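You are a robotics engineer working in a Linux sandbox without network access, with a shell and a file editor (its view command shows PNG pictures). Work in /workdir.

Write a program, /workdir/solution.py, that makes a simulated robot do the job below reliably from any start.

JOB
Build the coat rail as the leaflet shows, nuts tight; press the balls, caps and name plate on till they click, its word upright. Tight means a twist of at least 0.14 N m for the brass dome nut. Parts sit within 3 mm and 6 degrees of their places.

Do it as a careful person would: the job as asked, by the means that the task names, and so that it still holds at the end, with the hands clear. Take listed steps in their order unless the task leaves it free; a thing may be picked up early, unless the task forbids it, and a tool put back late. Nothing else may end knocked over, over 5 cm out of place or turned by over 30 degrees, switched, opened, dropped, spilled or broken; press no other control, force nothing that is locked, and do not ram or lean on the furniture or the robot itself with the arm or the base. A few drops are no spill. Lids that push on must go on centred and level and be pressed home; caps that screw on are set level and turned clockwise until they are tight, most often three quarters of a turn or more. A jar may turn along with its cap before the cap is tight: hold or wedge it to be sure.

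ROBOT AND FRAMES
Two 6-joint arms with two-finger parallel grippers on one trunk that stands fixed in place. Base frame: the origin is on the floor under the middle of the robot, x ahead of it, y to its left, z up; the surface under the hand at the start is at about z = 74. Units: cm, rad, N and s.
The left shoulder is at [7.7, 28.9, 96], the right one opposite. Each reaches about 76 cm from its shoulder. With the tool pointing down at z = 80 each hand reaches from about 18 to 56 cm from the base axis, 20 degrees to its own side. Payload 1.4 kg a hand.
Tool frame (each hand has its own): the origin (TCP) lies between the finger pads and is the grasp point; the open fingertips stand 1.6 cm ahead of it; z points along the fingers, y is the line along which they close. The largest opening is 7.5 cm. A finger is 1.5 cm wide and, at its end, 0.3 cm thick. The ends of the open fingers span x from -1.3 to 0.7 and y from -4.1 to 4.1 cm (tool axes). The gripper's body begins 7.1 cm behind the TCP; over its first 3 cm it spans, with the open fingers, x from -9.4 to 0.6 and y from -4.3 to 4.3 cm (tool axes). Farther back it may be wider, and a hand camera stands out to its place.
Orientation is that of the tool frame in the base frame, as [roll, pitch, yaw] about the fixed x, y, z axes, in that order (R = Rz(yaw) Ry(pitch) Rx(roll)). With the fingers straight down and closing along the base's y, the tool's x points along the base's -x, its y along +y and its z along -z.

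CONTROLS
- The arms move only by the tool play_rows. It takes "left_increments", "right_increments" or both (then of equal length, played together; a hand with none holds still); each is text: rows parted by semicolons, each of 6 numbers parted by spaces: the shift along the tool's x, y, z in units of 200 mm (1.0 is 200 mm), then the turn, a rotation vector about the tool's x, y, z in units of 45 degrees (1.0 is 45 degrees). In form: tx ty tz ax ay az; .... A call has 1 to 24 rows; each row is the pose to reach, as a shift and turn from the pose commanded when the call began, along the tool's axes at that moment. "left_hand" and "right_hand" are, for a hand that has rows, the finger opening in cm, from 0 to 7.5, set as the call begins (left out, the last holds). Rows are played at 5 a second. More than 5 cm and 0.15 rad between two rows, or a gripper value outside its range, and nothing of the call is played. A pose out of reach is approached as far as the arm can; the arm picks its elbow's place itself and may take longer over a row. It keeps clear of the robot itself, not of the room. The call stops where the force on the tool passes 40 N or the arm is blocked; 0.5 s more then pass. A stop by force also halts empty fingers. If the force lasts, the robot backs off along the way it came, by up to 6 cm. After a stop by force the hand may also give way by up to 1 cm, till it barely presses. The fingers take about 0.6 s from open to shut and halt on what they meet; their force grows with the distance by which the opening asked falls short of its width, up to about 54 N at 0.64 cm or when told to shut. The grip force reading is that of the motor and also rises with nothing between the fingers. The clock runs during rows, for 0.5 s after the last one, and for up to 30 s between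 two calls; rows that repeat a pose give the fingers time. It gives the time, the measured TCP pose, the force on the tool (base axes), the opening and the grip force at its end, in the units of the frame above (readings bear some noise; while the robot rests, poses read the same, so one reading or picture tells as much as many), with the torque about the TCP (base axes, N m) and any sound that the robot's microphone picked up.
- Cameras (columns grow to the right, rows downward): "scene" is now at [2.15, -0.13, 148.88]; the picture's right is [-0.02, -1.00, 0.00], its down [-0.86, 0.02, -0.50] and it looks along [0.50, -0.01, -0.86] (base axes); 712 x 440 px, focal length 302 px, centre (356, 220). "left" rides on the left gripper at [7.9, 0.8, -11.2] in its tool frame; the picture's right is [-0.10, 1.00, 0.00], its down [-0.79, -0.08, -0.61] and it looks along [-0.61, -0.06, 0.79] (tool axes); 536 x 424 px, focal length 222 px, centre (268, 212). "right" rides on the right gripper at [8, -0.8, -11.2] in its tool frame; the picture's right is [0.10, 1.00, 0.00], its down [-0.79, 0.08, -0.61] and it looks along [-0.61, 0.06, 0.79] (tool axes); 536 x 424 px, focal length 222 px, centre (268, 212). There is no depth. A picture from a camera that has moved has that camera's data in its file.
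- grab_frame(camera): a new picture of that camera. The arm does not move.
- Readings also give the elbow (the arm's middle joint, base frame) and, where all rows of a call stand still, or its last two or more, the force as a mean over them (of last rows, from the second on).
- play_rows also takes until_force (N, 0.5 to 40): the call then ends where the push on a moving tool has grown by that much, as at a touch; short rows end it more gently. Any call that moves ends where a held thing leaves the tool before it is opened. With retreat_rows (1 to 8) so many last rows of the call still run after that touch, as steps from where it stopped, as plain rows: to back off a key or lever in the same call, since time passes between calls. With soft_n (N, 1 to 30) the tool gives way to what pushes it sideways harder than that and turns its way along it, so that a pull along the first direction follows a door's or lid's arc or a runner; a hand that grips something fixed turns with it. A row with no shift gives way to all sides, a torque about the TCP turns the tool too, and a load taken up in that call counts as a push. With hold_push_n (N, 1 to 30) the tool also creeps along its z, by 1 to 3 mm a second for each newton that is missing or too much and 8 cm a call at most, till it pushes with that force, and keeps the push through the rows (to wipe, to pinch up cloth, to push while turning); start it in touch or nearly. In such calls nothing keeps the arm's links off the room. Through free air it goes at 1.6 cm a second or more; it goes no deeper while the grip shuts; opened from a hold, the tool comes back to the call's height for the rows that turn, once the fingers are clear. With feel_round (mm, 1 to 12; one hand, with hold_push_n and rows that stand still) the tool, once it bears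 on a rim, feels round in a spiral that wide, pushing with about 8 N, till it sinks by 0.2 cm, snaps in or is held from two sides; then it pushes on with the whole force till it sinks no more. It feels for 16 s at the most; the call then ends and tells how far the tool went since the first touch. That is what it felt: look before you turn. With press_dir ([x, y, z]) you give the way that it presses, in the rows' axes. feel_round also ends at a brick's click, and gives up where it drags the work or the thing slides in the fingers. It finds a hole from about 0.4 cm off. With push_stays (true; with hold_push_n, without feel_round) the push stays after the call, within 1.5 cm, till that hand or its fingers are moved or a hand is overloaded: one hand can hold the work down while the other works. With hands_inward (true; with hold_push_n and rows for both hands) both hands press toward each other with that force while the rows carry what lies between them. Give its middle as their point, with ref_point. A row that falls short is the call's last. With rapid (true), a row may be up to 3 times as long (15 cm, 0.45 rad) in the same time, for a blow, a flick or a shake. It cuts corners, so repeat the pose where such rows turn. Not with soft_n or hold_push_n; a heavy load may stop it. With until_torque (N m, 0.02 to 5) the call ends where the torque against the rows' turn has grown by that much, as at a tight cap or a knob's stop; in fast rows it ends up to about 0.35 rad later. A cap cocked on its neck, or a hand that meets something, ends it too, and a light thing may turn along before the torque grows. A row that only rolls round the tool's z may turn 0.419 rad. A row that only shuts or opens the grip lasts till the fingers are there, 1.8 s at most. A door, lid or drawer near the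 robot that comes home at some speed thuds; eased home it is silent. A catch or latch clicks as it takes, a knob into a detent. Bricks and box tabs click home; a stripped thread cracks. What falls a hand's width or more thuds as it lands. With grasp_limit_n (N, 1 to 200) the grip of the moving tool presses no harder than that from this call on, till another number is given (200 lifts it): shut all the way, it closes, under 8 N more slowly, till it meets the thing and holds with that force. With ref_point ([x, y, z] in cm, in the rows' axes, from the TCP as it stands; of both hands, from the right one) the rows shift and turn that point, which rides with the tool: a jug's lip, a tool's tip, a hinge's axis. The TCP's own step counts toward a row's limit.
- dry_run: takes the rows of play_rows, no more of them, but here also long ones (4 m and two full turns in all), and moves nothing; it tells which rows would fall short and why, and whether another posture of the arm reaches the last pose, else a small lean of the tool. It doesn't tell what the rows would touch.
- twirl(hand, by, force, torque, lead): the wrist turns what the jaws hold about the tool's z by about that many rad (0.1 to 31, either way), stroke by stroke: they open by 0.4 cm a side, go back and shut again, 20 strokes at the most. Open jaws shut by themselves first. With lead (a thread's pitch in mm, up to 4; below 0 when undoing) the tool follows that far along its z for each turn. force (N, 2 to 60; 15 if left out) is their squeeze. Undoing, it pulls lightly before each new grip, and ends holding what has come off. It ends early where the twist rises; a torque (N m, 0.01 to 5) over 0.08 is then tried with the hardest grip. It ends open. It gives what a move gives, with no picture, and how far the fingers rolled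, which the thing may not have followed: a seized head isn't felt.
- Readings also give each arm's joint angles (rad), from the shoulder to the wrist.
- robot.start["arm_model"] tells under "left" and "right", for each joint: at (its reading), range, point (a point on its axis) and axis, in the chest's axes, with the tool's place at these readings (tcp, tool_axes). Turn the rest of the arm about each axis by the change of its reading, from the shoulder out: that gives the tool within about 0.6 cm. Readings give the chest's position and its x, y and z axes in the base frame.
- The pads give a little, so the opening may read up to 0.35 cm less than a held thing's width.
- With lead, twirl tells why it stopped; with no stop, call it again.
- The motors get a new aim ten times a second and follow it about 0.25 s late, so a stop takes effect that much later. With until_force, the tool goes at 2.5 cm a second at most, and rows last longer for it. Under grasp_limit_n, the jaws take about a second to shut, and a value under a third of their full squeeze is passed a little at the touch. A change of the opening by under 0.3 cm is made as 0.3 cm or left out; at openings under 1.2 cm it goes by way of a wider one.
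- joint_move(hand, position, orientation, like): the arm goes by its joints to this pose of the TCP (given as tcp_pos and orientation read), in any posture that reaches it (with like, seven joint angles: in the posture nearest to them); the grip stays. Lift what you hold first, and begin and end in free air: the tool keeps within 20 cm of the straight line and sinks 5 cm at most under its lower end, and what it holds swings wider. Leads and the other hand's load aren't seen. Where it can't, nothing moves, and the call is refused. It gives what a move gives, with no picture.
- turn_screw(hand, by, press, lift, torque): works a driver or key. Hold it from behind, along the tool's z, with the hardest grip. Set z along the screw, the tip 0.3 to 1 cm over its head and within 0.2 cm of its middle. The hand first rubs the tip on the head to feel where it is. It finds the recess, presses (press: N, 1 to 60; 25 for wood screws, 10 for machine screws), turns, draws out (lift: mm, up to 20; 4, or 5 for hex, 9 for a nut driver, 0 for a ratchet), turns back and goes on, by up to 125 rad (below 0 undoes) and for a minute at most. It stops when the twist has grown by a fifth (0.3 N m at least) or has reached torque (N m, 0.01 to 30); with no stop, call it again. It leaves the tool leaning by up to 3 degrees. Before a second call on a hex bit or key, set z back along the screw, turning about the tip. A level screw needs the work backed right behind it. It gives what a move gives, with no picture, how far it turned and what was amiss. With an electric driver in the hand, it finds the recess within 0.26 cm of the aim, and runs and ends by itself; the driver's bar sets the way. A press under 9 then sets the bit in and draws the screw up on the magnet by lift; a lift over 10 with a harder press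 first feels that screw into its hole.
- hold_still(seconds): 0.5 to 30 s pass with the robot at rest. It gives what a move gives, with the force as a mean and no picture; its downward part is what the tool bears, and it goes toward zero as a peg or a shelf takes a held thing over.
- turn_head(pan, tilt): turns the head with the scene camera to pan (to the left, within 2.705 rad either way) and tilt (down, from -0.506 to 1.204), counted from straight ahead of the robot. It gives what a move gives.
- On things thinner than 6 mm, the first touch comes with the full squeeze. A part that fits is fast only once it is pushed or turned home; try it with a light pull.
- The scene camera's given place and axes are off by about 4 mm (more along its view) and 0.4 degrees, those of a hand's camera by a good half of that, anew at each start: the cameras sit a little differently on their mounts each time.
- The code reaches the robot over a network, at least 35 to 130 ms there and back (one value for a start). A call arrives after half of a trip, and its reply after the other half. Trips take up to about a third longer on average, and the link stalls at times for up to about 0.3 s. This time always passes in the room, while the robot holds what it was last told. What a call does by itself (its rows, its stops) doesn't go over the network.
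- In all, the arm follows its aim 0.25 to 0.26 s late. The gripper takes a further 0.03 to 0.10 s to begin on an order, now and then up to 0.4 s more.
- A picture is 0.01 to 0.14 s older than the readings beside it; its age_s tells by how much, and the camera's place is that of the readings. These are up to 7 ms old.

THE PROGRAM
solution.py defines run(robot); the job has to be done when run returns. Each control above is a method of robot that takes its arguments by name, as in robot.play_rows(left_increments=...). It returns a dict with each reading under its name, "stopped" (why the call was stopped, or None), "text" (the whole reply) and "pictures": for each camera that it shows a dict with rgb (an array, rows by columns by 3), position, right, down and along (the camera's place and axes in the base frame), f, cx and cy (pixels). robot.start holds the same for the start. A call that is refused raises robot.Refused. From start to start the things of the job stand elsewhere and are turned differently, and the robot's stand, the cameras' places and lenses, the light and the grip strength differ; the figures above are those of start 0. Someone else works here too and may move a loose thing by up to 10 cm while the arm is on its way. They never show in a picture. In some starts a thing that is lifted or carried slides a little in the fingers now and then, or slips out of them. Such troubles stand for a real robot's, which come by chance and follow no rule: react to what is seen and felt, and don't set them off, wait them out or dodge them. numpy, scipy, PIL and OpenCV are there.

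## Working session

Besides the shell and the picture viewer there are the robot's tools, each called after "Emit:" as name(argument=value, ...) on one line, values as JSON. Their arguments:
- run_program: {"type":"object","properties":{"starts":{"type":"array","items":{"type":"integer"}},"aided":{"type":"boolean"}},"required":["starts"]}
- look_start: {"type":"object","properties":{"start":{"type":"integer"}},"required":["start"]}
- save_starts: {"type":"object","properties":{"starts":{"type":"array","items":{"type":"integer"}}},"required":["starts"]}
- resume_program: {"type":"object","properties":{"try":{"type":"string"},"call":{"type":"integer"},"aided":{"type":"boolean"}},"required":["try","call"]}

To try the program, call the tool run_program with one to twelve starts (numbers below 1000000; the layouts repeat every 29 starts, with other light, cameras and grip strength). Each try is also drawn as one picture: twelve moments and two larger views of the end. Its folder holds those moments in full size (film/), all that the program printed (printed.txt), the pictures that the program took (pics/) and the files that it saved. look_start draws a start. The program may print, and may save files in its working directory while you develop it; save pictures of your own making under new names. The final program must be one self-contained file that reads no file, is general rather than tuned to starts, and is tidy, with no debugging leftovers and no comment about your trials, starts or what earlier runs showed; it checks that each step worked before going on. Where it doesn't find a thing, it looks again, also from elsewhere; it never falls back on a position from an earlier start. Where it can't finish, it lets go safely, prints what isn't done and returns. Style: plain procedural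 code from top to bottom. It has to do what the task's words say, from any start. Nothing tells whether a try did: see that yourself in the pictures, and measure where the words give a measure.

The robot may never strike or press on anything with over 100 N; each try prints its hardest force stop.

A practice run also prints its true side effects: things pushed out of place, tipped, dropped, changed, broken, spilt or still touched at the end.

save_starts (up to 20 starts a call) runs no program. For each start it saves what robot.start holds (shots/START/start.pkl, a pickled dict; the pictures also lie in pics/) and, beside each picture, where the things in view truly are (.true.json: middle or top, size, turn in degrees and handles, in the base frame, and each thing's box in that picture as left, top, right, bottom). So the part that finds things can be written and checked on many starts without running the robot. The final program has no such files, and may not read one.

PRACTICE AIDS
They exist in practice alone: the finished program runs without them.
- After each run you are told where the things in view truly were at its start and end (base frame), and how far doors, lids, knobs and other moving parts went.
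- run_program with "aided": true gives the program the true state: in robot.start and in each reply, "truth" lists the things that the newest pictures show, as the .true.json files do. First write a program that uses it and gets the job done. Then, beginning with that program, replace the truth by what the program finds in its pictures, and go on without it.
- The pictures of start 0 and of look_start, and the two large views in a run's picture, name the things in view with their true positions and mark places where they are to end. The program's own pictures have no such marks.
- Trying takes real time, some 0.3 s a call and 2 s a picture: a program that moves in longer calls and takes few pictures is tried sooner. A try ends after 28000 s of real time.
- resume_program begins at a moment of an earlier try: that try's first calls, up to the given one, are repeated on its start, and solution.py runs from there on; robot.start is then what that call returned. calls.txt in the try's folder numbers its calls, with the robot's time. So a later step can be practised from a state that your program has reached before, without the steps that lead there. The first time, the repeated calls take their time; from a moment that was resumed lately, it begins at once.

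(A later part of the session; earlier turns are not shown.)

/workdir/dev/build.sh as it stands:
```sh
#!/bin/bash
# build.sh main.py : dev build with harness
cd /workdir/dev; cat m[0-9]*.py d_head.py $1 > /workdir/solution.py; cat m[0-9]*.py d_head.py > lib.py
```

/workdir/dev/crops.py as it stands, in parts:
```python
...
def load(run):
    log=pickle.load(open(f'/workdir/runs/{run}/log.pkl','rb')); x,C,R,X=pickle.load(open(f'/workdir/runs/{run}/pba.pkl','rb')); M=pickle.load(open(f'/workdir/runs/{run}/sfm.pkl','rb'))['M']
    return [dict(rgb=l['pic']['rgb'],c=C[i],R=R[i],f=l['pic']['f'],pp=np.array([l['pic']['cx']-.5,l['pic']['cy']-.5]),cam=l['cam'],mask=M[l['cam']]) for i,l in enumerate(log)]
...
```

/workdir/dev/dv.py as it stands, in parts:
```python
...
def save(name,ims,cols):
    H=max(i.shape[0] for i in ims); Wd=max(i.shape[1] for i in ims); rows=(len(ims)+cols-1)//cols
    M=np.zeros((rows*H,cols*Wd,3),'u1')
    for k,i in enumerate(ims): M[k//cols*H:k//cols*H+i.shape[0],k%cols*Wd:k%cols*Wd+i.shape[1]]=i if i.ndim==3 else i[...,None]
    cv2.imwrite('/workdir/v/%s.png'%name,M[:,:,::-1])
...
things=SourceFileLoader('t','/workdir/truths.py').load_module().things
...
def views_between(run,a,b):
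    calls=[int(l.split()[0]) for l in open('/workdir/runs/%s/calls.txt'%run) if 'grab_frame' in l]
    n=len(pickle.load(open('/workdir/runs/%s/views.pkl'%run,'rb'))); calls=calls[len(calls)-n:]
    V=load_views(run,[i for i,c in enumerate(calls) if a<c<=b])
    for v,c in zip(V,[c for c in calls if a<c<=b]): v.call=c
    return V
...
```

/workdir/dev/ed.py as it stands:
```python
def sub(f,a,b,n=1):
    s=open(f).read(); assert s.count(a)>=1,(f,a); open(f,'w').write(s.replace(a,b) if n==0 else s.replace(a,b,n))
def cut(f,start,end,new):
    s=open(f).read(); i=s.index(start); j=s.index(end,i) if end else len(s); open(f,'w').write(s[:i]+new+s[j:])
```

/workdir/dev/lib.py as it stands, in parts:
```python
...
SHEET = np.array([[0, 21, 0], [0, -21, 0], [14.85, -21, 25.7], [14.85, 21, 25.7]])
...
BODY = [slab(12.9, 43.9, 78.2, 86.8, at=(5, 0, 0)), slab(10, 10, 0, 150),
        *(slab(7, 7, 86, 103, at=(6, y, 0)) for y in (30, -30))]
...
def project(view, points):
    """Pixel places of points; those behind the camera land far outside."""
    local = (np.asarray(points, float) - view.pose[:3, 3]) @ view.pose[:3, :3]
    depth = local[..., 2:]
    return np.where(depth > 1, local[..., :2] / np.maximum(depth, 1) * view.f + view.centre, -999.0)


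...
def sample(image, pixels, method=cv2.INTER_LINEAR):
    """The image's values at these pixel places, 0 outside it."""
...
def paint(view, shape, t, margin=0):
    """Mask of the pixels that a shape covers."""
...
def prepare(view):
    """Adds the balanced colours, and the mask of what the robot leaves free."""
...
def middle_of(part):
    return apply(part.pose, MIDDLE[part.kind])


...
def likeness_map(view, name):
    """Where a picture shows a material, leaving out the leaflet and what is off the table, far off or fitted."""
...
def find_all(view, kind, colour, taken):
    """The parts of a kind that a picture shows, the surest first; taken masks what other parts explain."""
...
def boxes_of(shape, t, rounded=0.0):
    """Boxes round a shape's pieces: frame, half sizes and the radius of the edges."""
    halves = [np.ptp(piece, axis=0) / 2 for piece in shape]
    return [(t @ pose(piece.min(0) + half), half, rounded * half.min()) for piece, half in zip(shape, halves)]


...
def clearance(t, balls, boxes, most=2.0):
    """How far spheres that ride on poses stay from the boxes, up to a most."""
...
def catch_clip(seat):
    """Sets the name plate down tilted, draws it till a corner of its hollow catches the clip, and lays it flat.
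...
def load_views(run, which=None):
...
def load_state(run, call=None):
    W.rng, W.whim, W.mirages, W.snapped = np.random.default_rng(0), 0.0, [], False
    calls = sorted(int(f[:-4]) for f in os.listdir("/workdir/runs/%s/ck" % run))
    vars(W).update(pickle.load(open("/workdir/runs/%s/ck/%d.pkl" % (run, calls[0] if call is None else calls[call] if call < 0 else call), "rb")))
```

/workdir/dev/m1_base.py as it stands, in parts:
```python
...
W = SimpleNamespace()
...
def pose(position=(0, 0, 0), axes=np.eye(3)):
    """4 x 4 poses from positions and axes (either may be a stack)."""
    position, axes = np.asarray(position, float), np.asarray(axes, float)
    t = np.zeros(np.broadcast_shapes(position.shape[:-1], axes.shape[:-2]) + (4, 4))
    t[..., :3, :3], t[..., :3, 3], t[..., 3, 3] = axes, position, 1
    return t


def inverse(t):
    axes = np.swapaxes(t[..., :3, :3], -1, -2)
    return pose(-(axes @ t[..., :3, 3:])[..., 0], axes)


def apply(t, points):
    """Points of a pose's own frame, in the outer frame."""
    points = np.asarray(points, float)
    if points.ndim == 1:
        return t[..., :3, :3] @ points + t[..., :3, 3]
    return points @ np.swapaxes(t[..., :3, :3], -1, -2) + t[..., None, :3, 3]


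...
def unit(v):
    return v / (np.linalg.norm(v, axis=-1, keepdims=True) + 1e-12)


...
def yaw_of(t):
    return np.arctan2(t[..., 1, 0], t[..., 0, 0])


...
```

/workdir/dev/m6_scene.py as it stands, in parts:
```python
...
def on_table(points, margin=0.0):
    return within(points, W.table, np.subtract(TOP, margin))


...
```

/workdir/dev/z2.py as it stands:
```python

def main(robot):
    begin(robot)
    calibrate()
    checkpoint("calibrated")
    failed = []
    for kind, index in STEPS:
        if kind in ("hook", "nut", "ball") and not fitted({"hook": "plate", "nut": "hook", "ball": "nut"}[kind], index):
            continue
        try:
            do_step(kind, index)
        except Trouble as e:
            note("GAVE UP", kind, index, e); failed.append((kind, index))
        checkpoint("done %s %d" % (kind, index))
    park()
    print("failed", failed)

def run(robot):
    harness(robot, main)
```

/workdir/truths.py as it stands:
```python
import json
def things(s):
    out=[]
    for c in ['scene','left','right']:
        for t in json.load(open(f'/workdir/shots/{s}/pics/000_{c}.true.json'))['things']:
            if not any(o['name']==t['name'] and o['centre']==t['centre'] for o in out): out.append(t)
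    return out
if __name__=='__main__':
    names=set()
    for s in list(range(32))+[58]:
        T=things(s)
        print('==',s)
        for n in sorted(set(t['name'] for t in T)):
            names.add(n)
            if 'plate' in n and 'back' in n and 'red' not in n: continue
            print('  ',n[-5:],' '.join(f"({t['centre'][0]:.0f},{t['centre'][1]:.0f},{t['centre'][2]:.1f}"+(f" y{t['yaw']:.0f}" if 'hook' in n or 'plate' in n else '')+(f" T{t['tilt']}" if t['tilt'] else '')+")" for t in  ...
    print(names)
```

```bash
cd /workdir/dev; export OMP_NUM_THREADS=1 OPENBLAS_NUM_THREADS=1; cat > t59.py <<'E'
from dv import *
import json,glob
print({a['name'] for a in things(0)})
for s in range(29):
    out=[]
    for a in things(s):
        c=a['centre']; r=min(np.hypot(c[0]-6,c[1]-y) for y in (30,-30))
        if r>(63 if 'hook' not in a['name'] else 66) and any(k in a['name'] for k in ('nut','ball','hook','name','cap','back')): out.append('%s r%.1f (%.0f,%.0f) y%d t%d'%(a['name'].split()[-1],r,c[0],c[1],a['yaw'],a.get('tilt',0)))
    runs=sorted(glob.glob('/workdir/runs/0[23]*_start%d/ck'%s))
    if runs:
        load_state(runs[-1].split('/')[-2])
        for p in W.parts:
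            if p.kind=='name':
                c=middle_of(p); r=min(np.hypot(c[0]-6,c[1]-y) for y in (30,-30))
                if r>60: out.append('NAME r%.1f (%.0f,%.0f) y%d'%(r,c[0],c[1],np.degrees(yaw_of(p.pose))))
        out.append('rail %.0f,%.0f'%tuple(W.rail[:2,3]))
    print(s,' | '.join(out))
E
python3 t59.py
```

```text
{'yellow back plate', 'green back plate', 'swan neck hook', 'blue back plate', 'red back plate', 'brass dome nut', 'white ball'}
0 rail 54,10
1 ball r66.5 (70,-11) y-158 t0 | NAME r66.6 (66,2) y12 | rail 54,20
2 hook r70.0 (64,69) y-170 t0 | rail 44,30
3 rail 49,25
4 ball r64.7 (66,4) y158 t0 | rail 54,25
5 rail 44,15
6 hook r72.7 (62,76) y-113 t0 | rail 49,30
7 hook r68.4 (69,56) y-119 t0 | rail 44,25
8 NAME r67.9 (68,3) y168 | rail 49,30
9 hook r74.6 (80,41) y12 t0 | hook r68.6 (74,42) y16 t0 | nut r69.1 (75,-32) y73 t0 | rail 64,10
10 hook r76.0 (80,47) y-48 t0 | nut r64.7 (70,-22) y-1 t0 | rail 59,15
11 rail 49,20
12 rail 49,30
13 hook r68.1 (70,53) y-84 t0 | rail 49,20
14 rail 49,15
15 rail 44,20
16 rail 49,25
17 rail 49,15
18 rail 44,25
19 rail 49,15
20 ball r64.0 (70,-34) y80 t0 | ball r70.7 (75,-16) y144 t0 | NAME r72.1 (77,16) y156 | rail 64,15
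21 hook r71.4 (76,42) y-77 t0 | ball r67.6 (67,0) y-42 t0 | rail 54,25
22 ball r64.7 (71,-28) y134 t180 | rail 49,10
23 rail 49,25
24 rail 44,20
25 hook r72.0 (74,54) y-44 t0 | nut r64.5 (68,-14) y30 t0 | rail 54,20
26 rail 44,10
27 rail 54,10
28 rail 44,10
```

```bash
cd /workdir/dev; export OMP_NUM_THREADS=1 OPENBLAS_NUM_THREADS=1
cat t54.py; cat m3_calib.py | sed -n 60,152p; ls -d ../runs/0{23,28,29,32,33}_start{9,10,20,16,1,8}
```

```text
"""calibration variants with cached features"""
from dv import *
import re,glob,lib
RUNS=[d.split('/')[-1] for d in sorted(glob.glob('/workdir/runs/032_start*')+glob.glob('/workdir/runs/029_start*')) if not d.endswith('start20')]
F0,T0=lib.table_features,lib.feature_tracks
def recal(run):
    load_state(run); n=len([l for l in open('/workdir/runs/%s/calls.txt'%run) if 'grab_frame' in l and int(l.split()[0])<=min(int(f[:-4]) for f in os.listdir('/workdir/runs/%s/ck'%run))])
    V=load_views(run,range(n)); W.errors={h:np.zeros(17) for h in SIDE}; W.head_error=np.zeros(6)
    D.log=open('/dev/null','w'); prepare(V[0]); f='/tmp/feat_%s.pkl'%run
    if not os.path.exists(f):
        sift=cv2.SIFT_create(contrastThreshold=0.008, edgeThreshold=8); fe=[F0(v,sift) for v in V]; tr=T0(fe)
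        for x in fe:
            if x: x.marks=None
        pickle.dump((fe,tr),open(f,'wb'))
    fe,tr=pickle.load(open(f,'rb')); it=iter(fe); lib.table_features=lambda v,s:next(it); lib.feature_tracks=lambda fe:tr
    adjust_bundle(V)
    near=[prepare(v) for v in V[1:31:2]]
    for v in near: v.tool=true_pose(v.camera,v.q)
    W.rail=fit(near,landmarks(0,30),W.rail,[0.5,0.5,0.15,1e-3,1e-3,0.02],(10,6,4,2.5),slack=5e-4)[0]
    return W.errors,W.rail
def M_of(rho,z):
    q=backward('left',pose(arm_base('left')*[1,1,0]+[rho,0,z],pointing(0.)))
    return -np.array([(forward('left',q+1e-6*e)-forward('left',q))[:3,3]/1e-6 for e in np.eye(6)]).T
if __name__=='__main__':
  for spec in sys.argv[1:]:
    rho,z,sd=map(float,spec.split(','))
    if rho: M=M_of(rho,z); print(M.round(1)); lib.offset=lambda e:M@e[:6]+e[12:15]+[.12,0,-.13]; lib.ARM_SPREAD[12:15]=[sd]*3
    out=[]
    for run in RUNS:
        e,r=recal(run); t=np.array([round((r[0,3]-4.1)/5)*5+4.1,round(r[1,3]/5)*5,76.6]); own=D.x[lib.SHARED+6:].reshape(-1,6)
        out.append(np.r_[r[:3,3]-t,e['left'][12:17],e['right'][12:17],own.std(0)*1e3])
    out=np.array(out); print(spec,'\nmean',out.mean(0).round(3),'\nsd  ',out.std(0).round(3),flush=True)
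                for m, t in zip(mine[fits[:, 0] > 0], theirs[fits[:, 0] > 0]):
                    parent[root((i, m))] = root((j, t))
    groups = {}
    for key in list(parent):
        groups.setdefault(root(key), []).append(key)
    return [g for g in groups.values() if 3 <= len(g) == len({i for i, _ in g})]


def camera_poses(views, x):
    """The cameras' poses for the unknowns x: both arms' errors, then six for each picture."""
    own = x[SHARED:].reshape(-1, 6)
    poses = np.zeros((len(views), 4, 4))
    for hand, errors in zip(SIDE, x[:SHARED].reshape(2, -1)):
        mine = [i for i, v in enumerate(views) if v.camera == hand]
        q = np.array([views[i].q for i in mine]) + own[mine]
        poses[mine] = true_pose(hand, q, errors) @ mount(hand, errors)
    poses[0] = head_pose(views[0], own[0])
    return poses


def pose_slopes(views, x):
    """How every camera shifts and turns with each unknown."""
    poses, n = camera_poses(views, x), len(views)
    slopes = np.zeros((n, 6, len(x)))
    for j in range(SHARED + 6):
        which = np.full(n, j) if j < SHARED else np.arange(j, len(x), 6)
        nudged = x.copy()
        nudged[which] += 1e-5
        moved = camera_poses(views, nudged)
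        spin = turn_of(moved[:, :3, :3] @ np.swapaxes(poses[:, :3, :3], 1, 2))
        slopes[np.arange(n), :, which] = np.c_[moved[:, :3, 3] - poses[:, :3, 3], spin] / 1e-5
    return poses, slopes.reshape(6 * n, -1)


def adjust_bundle(views):
    """Finds the errors of the arms and the head from pictures of the table.

    The first picture is the head's.  Returns whether both hands' pictures agree well."""
    sift = cv2.SIFT_create(contrastThreshold=0.008, edgeThreshold=8)
    features = [table_features(view, sift) for view in views]
    tracks = feature_tracks(features)
    if len(tracks) < 60:
        return False
    shot = np.array([i for track in tracks for i, _ in track])
    spot = np.array([k for k, track in enumerate(tracks) for _ in track])
    seen = np.array([features[i].flat[m] for track in tracks for i, m in track])
    points = np.array([np.mean([features[i].places[m] for i, m in track], 0) for track in tracks])
    focal = np.array([v.f for v in views])[shot, None]
    n = 6 * len(views)
    play_in_gears = np.array([0.002, 0.0005, 0.0005, 0.0008, 0.0008, 0.0008])
    x = np.r_[W.errors["left"], W.errors["right"], W.head_error, np.zeros(n - 6)]
    rows = np.repeat(np.arange(2 * len(shot)), 9)
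    columns = np.repeat(np.c_[shot[:, None] * 6 + np.arange(6), n + spot[:, None] * 3 + np.arange(3)], 2, 0)
    for step in range(24):
        poses, slopes = pose_slopes(views, x)
        reach = points[spot] - poses[shot, :3, 3]
        local = np.einsum("nji,nj->ni", poses[shot, :3, :3], reach)
        flat = local[:, :2] / local[:, 2:]
        miss = (flat - seen) * focal
        size = np.linalg.norm(miss, axis=1)
        weight = (1 + (size / max(0.4, 20 * 0.6 ** step)) ** 2) ** -0.5 / 0.3
        by_point = np.concatenate([np.broadcast_to(np.eye(2), (len(shot), 2, 2)), -flat[..., None]], 2)
        by_point = (by_point * (focal / local[:, 2:])[..., None]) @ np.swapaxes(poses[shot, :3, :3], 1, 2)
        blocks = np.concatenate([-by_point, np.cross(by_point, reach[:, None]), by_point], 2)
        jacobian = sparse.csr_matrix(((blocks * weight[:, None, None]).ravel(), (rows, columns.ravel())))
        # Spots on bare surfaces are held to their known heights, the others only loosely.
        if step % 8 == 0:
            views[0].pose = poses[0]
            heights = bare_height(views[0], points)
        bare = np.isfinite(heights)
        off = (points[:, 2:] - np.where(bare, heights, TABLE + 1)[:, None]) * UP
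        hold = np.full(points.shape, 1e-2)
        hold[:, 2] = np.where(bare, 1 / (0.08 ** 2 + 2 * off[:, 2] ** 2), 0.05)
        normal = (jacobian.T @ jacobian + sparse.diags(np.r_[np.zeros(n), hold.ravel()])).tocsr()
        pull = jacobian.T @ (miss * weight[:, None]).ravel() + np.r_[np.zeros(n), (hold * off).ravel()]
        cross, inner = normal[:n, n:], normal[n:, n:].tobsr((3, 3))
        inner.data = np.linalg.inv(inner.data)
        reduced = (normal[:n, :n] - cross @ inner @ cross.T).toarray()
        # A picture that disagrees with its readings is tied to them less.
        odd = np.linalg.norm(x[SHARED + 6:].reshape(-1, 6) / play_in_gears, axis=1) * (step > 7)
        own_spread = np.outer(np.maximum(odd / 2.5, 1), play_in_gears)
        stiffness = np.r_[ARM_SPREAD * 2, [0.4] * 3, [0.007] * 3, own_spread.ravel()] ** -2.0
        change = -np.linalg.solve(slopes.T @ reduced @ slopes + np.diag(stiffness),
                                  slopes.T @ (pull[:n] - cross @ (inner @ pull[n:])) + stiffness * x)
        x = x + change
        points = points - (inner @ (pull[n:] + cross.T @ (slopes @ change))).reshape(-1, 3)
    W.errors = dict(zip(SIDE, x[:SHARED].reshape(2, -1)))
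    W.head_error = x[SHARED:SHARED + 6]
    for view, t in zip(views, camera_poses(views, x)):
        view.pose = t
    counts = np.bincount(shot[size < 1], minlength=len(views))
    note("bundle", len(tracks), [(int((heights == h).sum()), np.median(off[heights == h, 2]).round(2)) for h in np.unique(heights[bare])], counts, np.median(size), W.errors, W.head_error); D.x = x
    return all(sum(c >= 15 for v, c in zip(views, counts) if v.camera == hand) >= 9 for hand in SIDE)
../runs/023_start1
../runs/023_start8
../runs/023_start9
../runs/028_start10
../runs/028_start16
../runs/029_start20
../runs/032_start1
../runs/032_start8ls: cannot access '../runs/023_start10': No such file or directory
ls: cannot access '../runs/023_start20': No such file or directory
ls: cannot access '../runs/023_start16': No such file or directory
ls: cannot access '../runs/028_start9': No such file or directory
ls: cannot access '../runs/028_start20': No such file or directory
ls: cannot access '../runs/028_start1': No such file or directory
ls: cannot access '../runs/028_start8': No such file or directory
ls: cannot access '../runs/029_start9': No such file or directory
ls: cannot access '../runs/029_start10': No such file or directory
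ls: cannot access '../runs/029_start16': No such file or directory
ls: cannot access '../runs/029_start1': No such file or directory
ls: cannot access '../runs/029_start8': No such file or directory
ls: cannot access '../runs/032_start9': No such file or directory
ls: cannot access '../runs/032_start10': No such file or directory
ls: cannot access '../runs/032_start20': No such file or directory
ls: cannot access '../runs/032_start16': No such file or directory
ls: cannot access '../runs/033_start9': No such file or directory
ls: cannot access '../runs/033_start10': No such file or directory
ls: cannot access '../runs/033_start20': No such file or directory
ls: cannot access '../runs/033_start16': No such file or directory
ls: cannot access '../runs/033_start1': No such file or directory
ls: cannot access '../runs/033_start8': No such file or directory
```

```bash
cd /workdir/dev; cat m6_scene.py; sed -n 1,69p m2_vision.py | grep -n "def \|\"\"\"" 
```

```text
# ---------------------------------------------------- the table's fixtures

def box_kernel(half, yaw, step, rim=1.0):
    """Weights that give the mean over a turned rectangle, less that over a rim round it."""
    n = int((np.hypot(*half) + 1.5 * rim) / step)
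    out = (np.abs(np.moveaxis(np.mgrid[-n:n + 1, -n:n + 1], 0, -1) * step @ rot(2, yaw)[:2, :2]) - half).max(-1)
    inside = ramp(out, step / 2, -step / 2)
    around = ramp(out, rim + step / 2, rim - step / 2) - inside
    return (inside / inside.sum() - 0.6 * around / around.sum()).astype(np.float32)


def find_rectangle(image, grid, half, yaws):
    """The pose of the rectangle that an image on a level grid shows best."""
    best = (0.4, None)
    for yaw in np.radians(yaws):
        scores = cv2.filter2D(image.astype(np.float32), -1, box_kernel(half, yaw, grid[1, 0, 0] - grid[0, 0, 0]))
        if scores.max() > best[0]:
            best = scores.max(), pose(grid.reshape(-1, 3)[scores.argmax()], rot(2, yaw))
    if best[1] is None:
        raise Trouble("the rail, the rack or the peg board is not to be seen")
    return best[1]


def within(points, frame, half):
    """Whether points lie over a rectangle."""
    return (np.abs(apply(inverse(frame), points)[..., :2]) < half).all(-1)


def on_table(points, margin=0.0):
    return within(points, W.table, np.subtract(TOP, margin))


def find_table(view):
    """The table top's frame, from its front and right edges."""
    table = likeness("table", view.colours)

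    def border(grid):
        share = sample(table, project(view, grid)).mean(1)
        rise = share[5:] - share[:-5]
        return rise.max(), grid[rise.argmax() + 2].mean(0)

    yaws = rot(2, np.radians(np.arange(-12, 12.1, 0.5)))
    fronts = [border(level_grid(pose([26, 10, TABLE], axes), 14, 55, 0.4)) for axes in yaws]
    best = np.argmax([rise for rise, _ in fronts])
    front = pose(fronts[best][1], yaws[best])
    corner = border(level_grid(front @ pose([58, -72, 0], rot(2, np.pi / 2)), 22, 20, 0.4))[1]
    return front @ pose([TOP[0], apply(inverse(front), corner)[1] + TOP[1], 0])


def find_leaflet(view):
    """The frame of the leaflet's lower edge."""
    paper = cv2.blur(likeness("name", view.colours) * np.minimum(view.colours[..., 1], 2), (3, 3))
    places = level_grid(shifted(W.rail @ pose([24, 0, 0]), (TABLE - RAIL_TOP) * UP), 14, 20, 1.0).reshape(-1, 3)
    share = np.linspace(0.03, 0.97, 25)[:, None, None]
    border = (SHEET * share + np.roll(SHEET, 1, 0) * (1 - share)).reshape(-1, 3) - SHEET.mean(0)
    best = (-1, None)
    for axes in rot(2, np.radians(np.arange(-35, 36, 2))):
        inner, outer = (sample(paper, project(view, places[:, None] + (border * k + SHEET.mean(0)) @ axes.T))
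                        for k in (0.955, 1.045))
        scores = (inner - outer).mean(1)
        if scores.max() > best[0]:
            best = scores.max(), pose(places[scores.argmax()], axes)
    return fit([view], [("name", [SHEET])], best[1], [1, 1, 0.1, 0.003, 0.02, 0.05], slack=0)[0]


def find_fixtures(view):
    W.table = find_table(view)
    grid = level_grid(pose([50, 15, 75.2]), 38, 70, 0.4)
    colours = sample(view.colours, project(view, grid))
    wood = likeness("wood", colours) * on_table(grid, 1)
    W.rail = find_rectangle(wood, grid, JIG, np.arange(-20, 21, 1.5))
    wood *= ~within(grid, W.rail, np.add(JIG, 0.6))
    W.board = find_rectangle(wood, grid, BOARD, np.arange(-90, 90, 3))
    plates = np.max([likeness(colour, colours) for colour in PLATES], 0)
    wood = np.maximum(wood, plates) * ~within(grid, W.board, np.add(BOARD, 0.6)) * (grid[..., 0] < W.rail[0, 3])
    W.rack = find_rectangle(wood * on_table(grid, 1), grid, RACK, np.arange(-30, 31, 1.5))
    for name, half, top, low in (("rail", JIG, RAIL_TOP, 74.6), ("board", BOARD, 74.9, 74.9), ("rack", RACK, 74.6, 74.6)):
        t = shifted(getattr(W, name), (top - 75.2) * UP)
        model = [("wood", [slab(*half, TABLE - top, low - top)])]
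        setattr(W, name, fit([view], model, t, [0.5, 0.5, 1e-3, 1e-4, 1e-4, 0.03], (3, 2), slack=0)[0])
    W.leaflet = find_leaflet(view)


def bare_height(view, points):
    """The height of the table, rail or peg board about these points, if the head sees nothing else there."""
    heights = np.full(len(points), np.nan)
    for material, top, where in (("table", TABLE, on_table(points, 1)), ("wood", 74.9, within(points, W.board, (10, 7.5))),
                                 ("wood", RAIL_TOP, within(points, W.rail, (4.2, 20.3)))):
        bare = cv2.erode((likeness(material, cv2.blur(view.colours, (3, 3))) > 0.5).astype(np.uint8), np.ones((7, 7)))
        heights[where & (sample(bare, project(view, points), cv2.INTER_NEAREST) > 0)] = top
    return heights


# ------------------------------------------------------------- loose parts

def material(part):
    return part.colour or part.kind


def middle_of(part):
    return apply(part.pose, MIDDLE[part.kind])


def without(parts, part):
    return [one for one in parts if one is not part]


def floor_under(kind, point):
    """The height of what a part at this place most likely rests on."""
    for frame, half, top in ((W.rail, (5, 21), RAIL_TOP), (W.rail, JIG, 74.6),
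                             (W.board, BOARD, 75.7 if kind == "cap" else 74.9),
                             (W.rack, RACK, 75.5 if kind == "plate" else 74.6)):
        if within(point, frame, half):
            return top
    return TABLE


def resting(kind, axes, place):
    """The pose of a part that is turned so, with its middle over a place and its lowest point at that height."""
    lowest = (np.concatenate(SHAPES[kind]) @ axes[..., 2, :, None]).min((-2, -1))
    return pose(place - axes @ MIDDLE[kind] * [1, 1, 0] - lowest[..., None] * UP, axes)


def match(sights, kind, t, span, rise=0.0):
    """The score and pose, shifted by up to span and rise, whose outline best parts a material from the rest.

    sights lists pictures, each with its map of that material."""
    middle = apply(t, MIDDLE[kind])
    scales = [view.f / max((middle - view.pose[:3, 3]) @ view.pose[:3, 2], 1) for view, _ in sights]
    step = max(0.12 if span < 1.5 and not rise else 0.25, 0.6 / max(scales))
    places = level_grid(pose(middle), span, span, step).reshape(-1, 1, 3)
    places = (places + np.arange(-rise, rise + step / 2, step)[:, None] * UP).reshape(-1, 3)
    scores = np.zeros(len(places))
    for (view, like), scale in zip(sights, scales):
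        _, pixels, normals = contour(view, SHAPES[kind], t, max(0.35 * scale, 1.5))
        if len(pixels) >= 8:
            pixels = pixels + (project(view, places) - project(view, middle))[:, None]
            depth = max(0.25 * scale, 1.1) * normals
            scores += (sample(like, pixels - depth) - 0.8 * sample(like, pixels + depth)).mean(1) / len(sights)
    return scores.max(), shifted(t, places[scores.argmax()] - middle)


def search(sights, kind, pixel, span):
    """The score and pose of the resting part that best suits pictures, near a pixel of the first."""
    best, view = (0, None), sights[0][0]
    floor = floor_under(kind, at_height(view, pixel, TABLE + 1.5))
    yaws = np.radians([0] if kind in ROUND else np.arange(0, 360 if kind == "hook" else 180, 12))
    for rest in RESTS[kind][:3 if kind == "hook" else 1]:
        if best[0] < 0.7:
            rise = apply(resting(kind, rest, np.zeros(3)), MIDDLE[kind])[2]
            place = at_height(view, pixel, floor + rise) - rise * UP
            for yaw in yaws:
                score, t = match(sights, kind, resting(kind, rot(2, yaw) @ rest, place), span)
                best = (score, t) if score > best[0] else best
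    return best


def likeness_map(view, name):
    """Where a picture shows a material, leaving out the leaflet and what is off the table, far off or fitted."""
    like = likeness(name, view.colours)
    if name in ("ball", "name"):
        shade = cv2.blur(cv2.erode(view.colours[..., 1], np.ones((3, 3))), (31, 31))
        like *= ramp(view.colours[..., 1] / (shade + 1e-3), 1.05, 1.25)
    if name == "name":
        size = int(0.9 * view.f / (view.pose[2, 3] - TABLE)) | 1
        like = cv2.morphologyEx(like, cv2.MORPH_CLOSE, cv2.getStructuringElement(cv2.MORPH_ELLIPSE, (size, size)))
    ground = at_height(view, np.dstack(np.indices(like.shape)[::-1]), TABLE)
    like *= view.free * on_table(ground, 0.7) * (1 - paint(view, [SHEET], W.leaflet, 2))
    like *= np.hypot(ground[..., 0] - 6, np.abs(ground[..., 1]) - 30) < 88
    for part in W.fitted:
        if material(part) == name or (name, material(part)) in (("nut", "yellow"), ("cap", "red"), ("ball", "name")):
            like *= 1 - paint(view, SHAPES[part.kind], part.pose, 2)
    return like.astype(np.float32)


def find_all(view, kind, colour, taken):
    """The parts of a kind that a picture shows, the surest first; taken masks what other parts explain."""
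    like = likeness_map(view, colour or kind) * (1 - taken)
    scale = view.f / (view.pose[2, 3] - TABLE) * 0.8
    seeds, parts = cv2.GaussianBlur(like, (0, 0), scale * (0.5 if kind in ROUND else 1.1)), []
    for _ in range(14):
        pixel = np.array(np.unravel_index(seeds.argmax(), seeds.shape)[::-1])
        if seeds.max() < (0.2 if kind == "hook" else 0.35):
            break
        score, t = search([(view, like)], kind, pixel, 1.0 if kind in ROUND else 3.0)
        cv2.circle(seeds, pixel, int(scale * (1.3 if kind in ROUND else 2.5)), 0, -1)
        if score > 0.35:
            if not any(one.kind == kind and np.linalg.norm((one.pose - t)[:2, 3]) < 1.5 for one in W.mirages):
                parts.append(SimpleNamespace(kind=kind, colour=colour, pose=t, score=score))
            free = 1 - paint(view, SHAPES[kind], t)
            like, seeds = like * free, seeds * cv2.erode(free, np.ones((3, 3)))
    return sorted(parts, key=lambda part: -part.score)


COUNTS = {"plate": 1, "name": 1, "hook": 4, "ball": 4, "nut": 4, "cap": 2}


def find_parts(view):
    """The loose parts that a picture shows."""
    parts, taken = [], np.zeros(view.free.shape, np.uint8)
    for kind, count in COUNTS.items():
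        for colour in PLATES if kind == "plate" else [None]:
            missing = count - sum(material(part) == (colour or kind) for part in W.fitted)
            found = find_all(view, kind, colour, taken)[:missing] if missing else []
            parts += found
            for part in found:
                if material(part) in ("yellow", "name"):
                    taken |= paint(view, SHAPES[kind], part.pose, 1)
    return parts
8:def head_pose(view, error):
12:def grab(camera):
13:    """A new picture with its camera's true pose."""
30:def project(view, points):
31:    """Pixel places of points; those behind the camera land far outside."""
37:def rays(view, pixels):
42:def at_height(view, pixels, z):
43:    """Where the rays of these pixels meet a level plane."""
48:def sample(image, pixels, method=cv2.INTER_LINEAR):
49:    """The image's values at these pixel places, 0 outside it."""
57:def level_grid(frame, half_x, half_y, step):
58:    """Points of a frame's xy plane, with x along the rows and y along the columns."""
64:def unhidden(view):
65:    """Mask of the pixels that the hand's own gripper cannot cover."""
```

```bash
cd /workdir/dev; export OMP_NUM_THREADS=1 OPENBLAS_NUM_THREADS=1; cat > t60.py <<'E'
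from dv import *
run,target,kind=sys.argv[1],np.array(eval(sys.argv[2])),sys.argv[3]
meta=pickle.load(open('/workdir/runs/%s/views.pkl'%run,'rb'))
load_state(run,-1)
print('table frame',W.table[:3,3],'target in table',apply(inverse(W.table),target))
ims=[]
ids=[i for i,m in enumerate(meta) if m['tag']=='sweep' and m['camera']!='scene']
print(len(ids))
for v in load_views(run,ids[:60]):
    p=project(v,target)
    if 0<p[0]<536 and 0<p[1]<424:
        prepare(v); sight=pose(target+unit(v.pose[:3,3]-target)*np.arange(1,25,.7)[:,None])
        hid=clearance(sight,np.zeros((1,4)),boxes_of(BODY,np.eye(4))).min()
        like=likeness_map(v,kind)
        f=find_all(v,kind,None,np.zeros(v.free.shape,'u1'))
        print(v.n,p.round(),v.pose[:3,3].round(),'hid %.1f'%hid,'free',sample(v.free,p[None],cv2.INTER_NEAREST),'like',sample(like,p[None]),[(middle_of(o).round(1).tolist(),round(float(o.score),2)) for o in f][:3])
        im=v.rgb.copy(); cv2.circle(im,tuple(p.astype(int)),16,(255,0,0),1); cv2.putText(im,str(v.n),(3,14),0,.5,(255,255,0),1)
        if len(ims)<6: ims.append(im)
save('a',ims,3)
E
python3 t60.py 032_start5 "[19.4,5.5,75]" ball | cut -c1-200 | head -20
```

```text
table frame [61.1 14.8 74. ] target in table [-41.7  -9.3   1. ]
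179
388 [418.  10.] [ 29.  -0. 104.] hid 2.0 free [1] like [0.] [([34.4, -2.1, 75.0], 0.55), ([30.9, -3.9, 75.0], 0.53), ([31.3, -4.6, 75.0], 0.43)]
391 [120. 226.] [ 30.  37. 104.] hid 2.0 free [1] like [0.] []
399 [448. 334.] [ 44. -34. 103.] hid 2.0 free [1] like [0.] [([37.4, 35.3, 75.0], 0.61), ([35.5, 32.6, 75.0], 0.42), ([31.1, 22.6, 75.6], 0.4)]
400 [497. 217.] [ 30. -36. 103.] hid 2.0 free [1] like [0.] [([33.5, -3.3, 75.0], 0.62), ([31.4, -4.2, 75.0], 0.58), ([43.5, 41.2, 75.0], 0.42)]
429 [524. 314.] [ 43. -14. 103.] hid 2.0 free [1] like [0.] [([34.6, -2.7, 75.0], 0.71), ([31.7, -4.1, 75.0], 0.62), ([30.7, 43.8, 75.0], 0.45)]
431 [500. 244.] [ 27. -34. 103.] hid 2.0 free [1] like [0.] [([31.4, -4.3, 75.0], 0.71), ([44.5, 42.9, 75.0], 0.56), ([45.7, 53.8, 75.0], 0.4)]
432 [355. 261.] [ 28. -16. 103.] hid 2.0 free [0] like [0.] [([34.2, -2.7, 75.0], 0.53), ([31.2, -4.4, 75.0], 0.52), ([63.5, 64.9, 75.0], 0.51)]
453 [184. 115.] [ 28.  23. 103.] hid 2.0 free [1] like [0.] [([30.9, -3.9, 75.0], 0.6), ([32.8, -2.3, 75.0], 0.36)]
```

View /workdir/v/a.png

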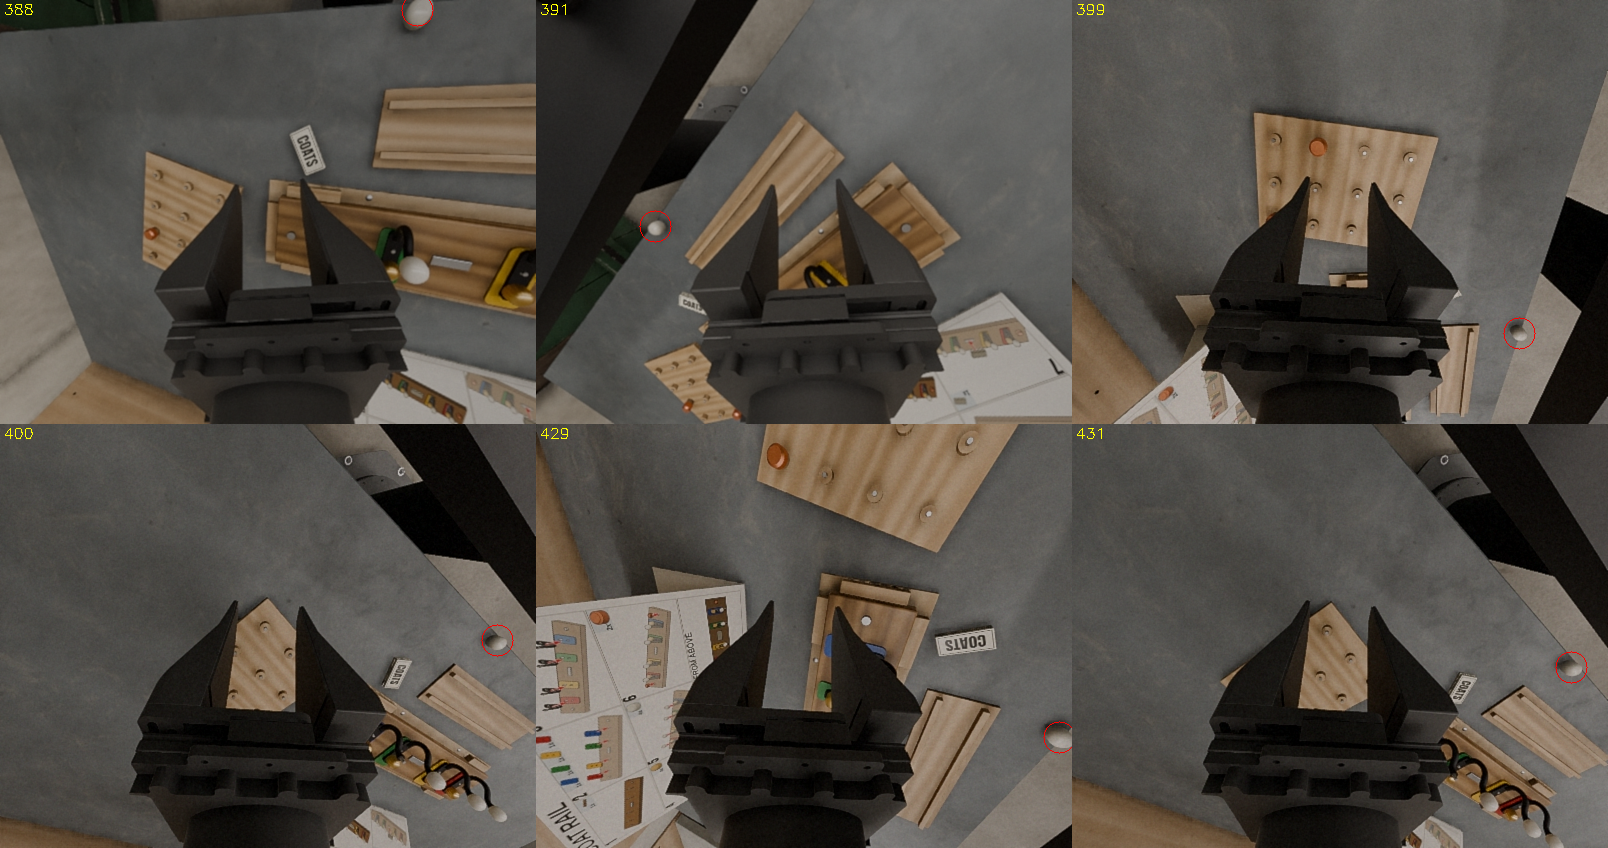

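```bash
cd /workdir/dev; export OMP_NUM_THREADS=1 OPENBLAS_NUM_THREADS=1; python3 - <<'E'
from ed import *
sub('m6_scene.py','''    like *= view.free * on_table(ground, 0.7) * (1 - paint(view, [SHEET], W.leaflet, 2))''','''    # The platform may hide the table's front edge from the head, so the hands look beyond what it saw.
    like *= view.free * on_table(ground, 0.7 if view.camera == "scene" else -3.5) * (1 - paint(view, [SHEET], W.leaflet, 2))''')
E
./build.sh z2.py; sed -i 's/f=find_all(v,kind,None,np.zeros(v.free.shape,.u1.))/f=[o for o in find_parts(v) if o.kind==kind]/; s/load_state(run,-1)/load_state(run,int(sys.argv[4]))/; s/for v in load_views(run,ids\[:60\])/for v in load_views(run,ids[:int(sys.argv[5])])/' t60.py
grep "CHECKPOINT done ball 2" ../runs/032_start5/log.txt;  grep "CHECKPOINT done nut 2" ../runs/032_start2/log.txt
c=$(grep "CHECKPOINT done ball 2" ../runs/032_start5/log.txt | awk '{print $8}'); python3 t60.py 032_start5 "[19.4,5.5,75]" ball $c 48| cut -c1-200 | head -20
c=$(grep "CHECKPOINT done nut 2" ../runs/032_start2/log.txt | awk '{print $8}'); python3 t60.py 032_start2 "[19.1,21.9,75]" nut $c 48| cut -c1-200 | head -20
```

```text
[1227 1928] CHECKPOINT done ball 2 call 1227 cpu 138 real 3365
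[857 1403] CHECKPOINT done nut 2 call 857 cpu 118 real 2659
table frame [61.1 14.8 74. ] target in table [-41.7  -9.3   1. ]
179
388 [418.  10.] [ 29.  -0. 104.] hid 2.0 free [1] like [1.] [([19.5, 5.7, 75.0], 0.85)]
391 [120. 226.] [ 30.  37. 104.] hid 2.0 free [1] like [1.] [([19.6, 5.3, 75.0], 0.59)]
399 [448. 334.] [ 44. -34. 103.] hid 2.0 free [1] like [0.999] [([18.6, -5.8, 75.0], 0.49)]
400 [497. 217.] [ 30. -36. 103.] hid 2.0 free [1] like [0.938] [([17.6, -12.1, 75.0], 0.53)]
429 [524. 314.] [ 43. -14. 103.] hid 2.0 free [1] like [1.] [([18.8, 6.2, 75.0], 0.54)]
431 [500. 244.] [ 27. -34. 103.] hid 2.0 free [1] like [1.] [([31.4, -4.3, 75.0], 0.71)]
432 [355. 261.] [ 28. -16. 103.] hid 2.0 free [0] like [0.] [([63.5, 64.9, 75.0], 0.51)]
453 [184. 115.] [ 28.  23. 103.] hid 2.0 free [1] like [1.] [([19.4, 5.2, 75.0], 0.97)]
table frame [61.1 30.4 74. ] target in table [-42.   -8.5   1. ]
192
262 [122. 199.] [ 31.  52. 104.] hid 2.0 free [1] like [1.] [([18.8, 21.6, 74.8], 0.93)]
263 [338. 324.] [ 41.  -1. 105.] hid 2.0 free [0] like [0.] []
270 [451. 335.] [ 44. -22. 103.] hid 2.0 free [1] like [0.798] [([19.0, 21.9, 74.8], 0.77)]
271 [259. 310.] [ 30. -21. 103.] hid 2.0 free [1] like [0.] []
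272 [445. 411.] [ 60. -27. 104.] hid 2.0 free [1] like [0.54] [([19.3, 21.6, 74.8], 0.74)]
276 [402. 327.] [ 42. -37. 103.] hid 2.0 free [0] like [0.] []
286 [306. 401.] [ 45. -16. 103.] hid 2.0 free [1] like [0.] [([68.3, 17.5, 74.8], 0.55)]
287 [392. 372.] [ 57. -10. 103.] hid 2.0 free [1] like [0.352] [([68.2, 17.4, 74.8], 0.57)]
291 [315. 325.] [ 43.  -3. 103.] hid 2.0 free [0] like [0.] [([68.6, 29.2, 74.8], 0.52)]
292 [462. 324.] [ 25. -33. 103.] hid 1.8 free [1] like [0.757] [([19.1, 21.7, 74.8], 0.79)]
293 [429. 241.] [ 26. -18. 103.] hid 1.9 free [1] like [0.883] [([19.1, 22.2, 74.8], 0.78)]
294 [380. 241.] [ 30.  -3. 104.] hid 2.0 free [1] like [0.] [([18.9, 22.0, 74.8], 0.76)]
299 [ 69. 139.] [ 48.  21. 103.] hid 2.0 free [1] like [1.] [([19.2, 21.9, 74.8], 1.0)]
300 [175.  77.] [ 26.  16. 103.] hid 1.9 free [1] like [0.904] [([19.1, 22.1, 74.8], 1.0)]
303 [ 55. 127.] [ 28.  37. 104.] hid 2.0 free [1] like [0.816] [([19.1, 21.8, 74.8], 0.97)]
306 [133. 208.] [ 28.  53. 104.] hid 2.0 free [1] like [1.] [([19.0, 21.7, 74.8], 0.98)]
```

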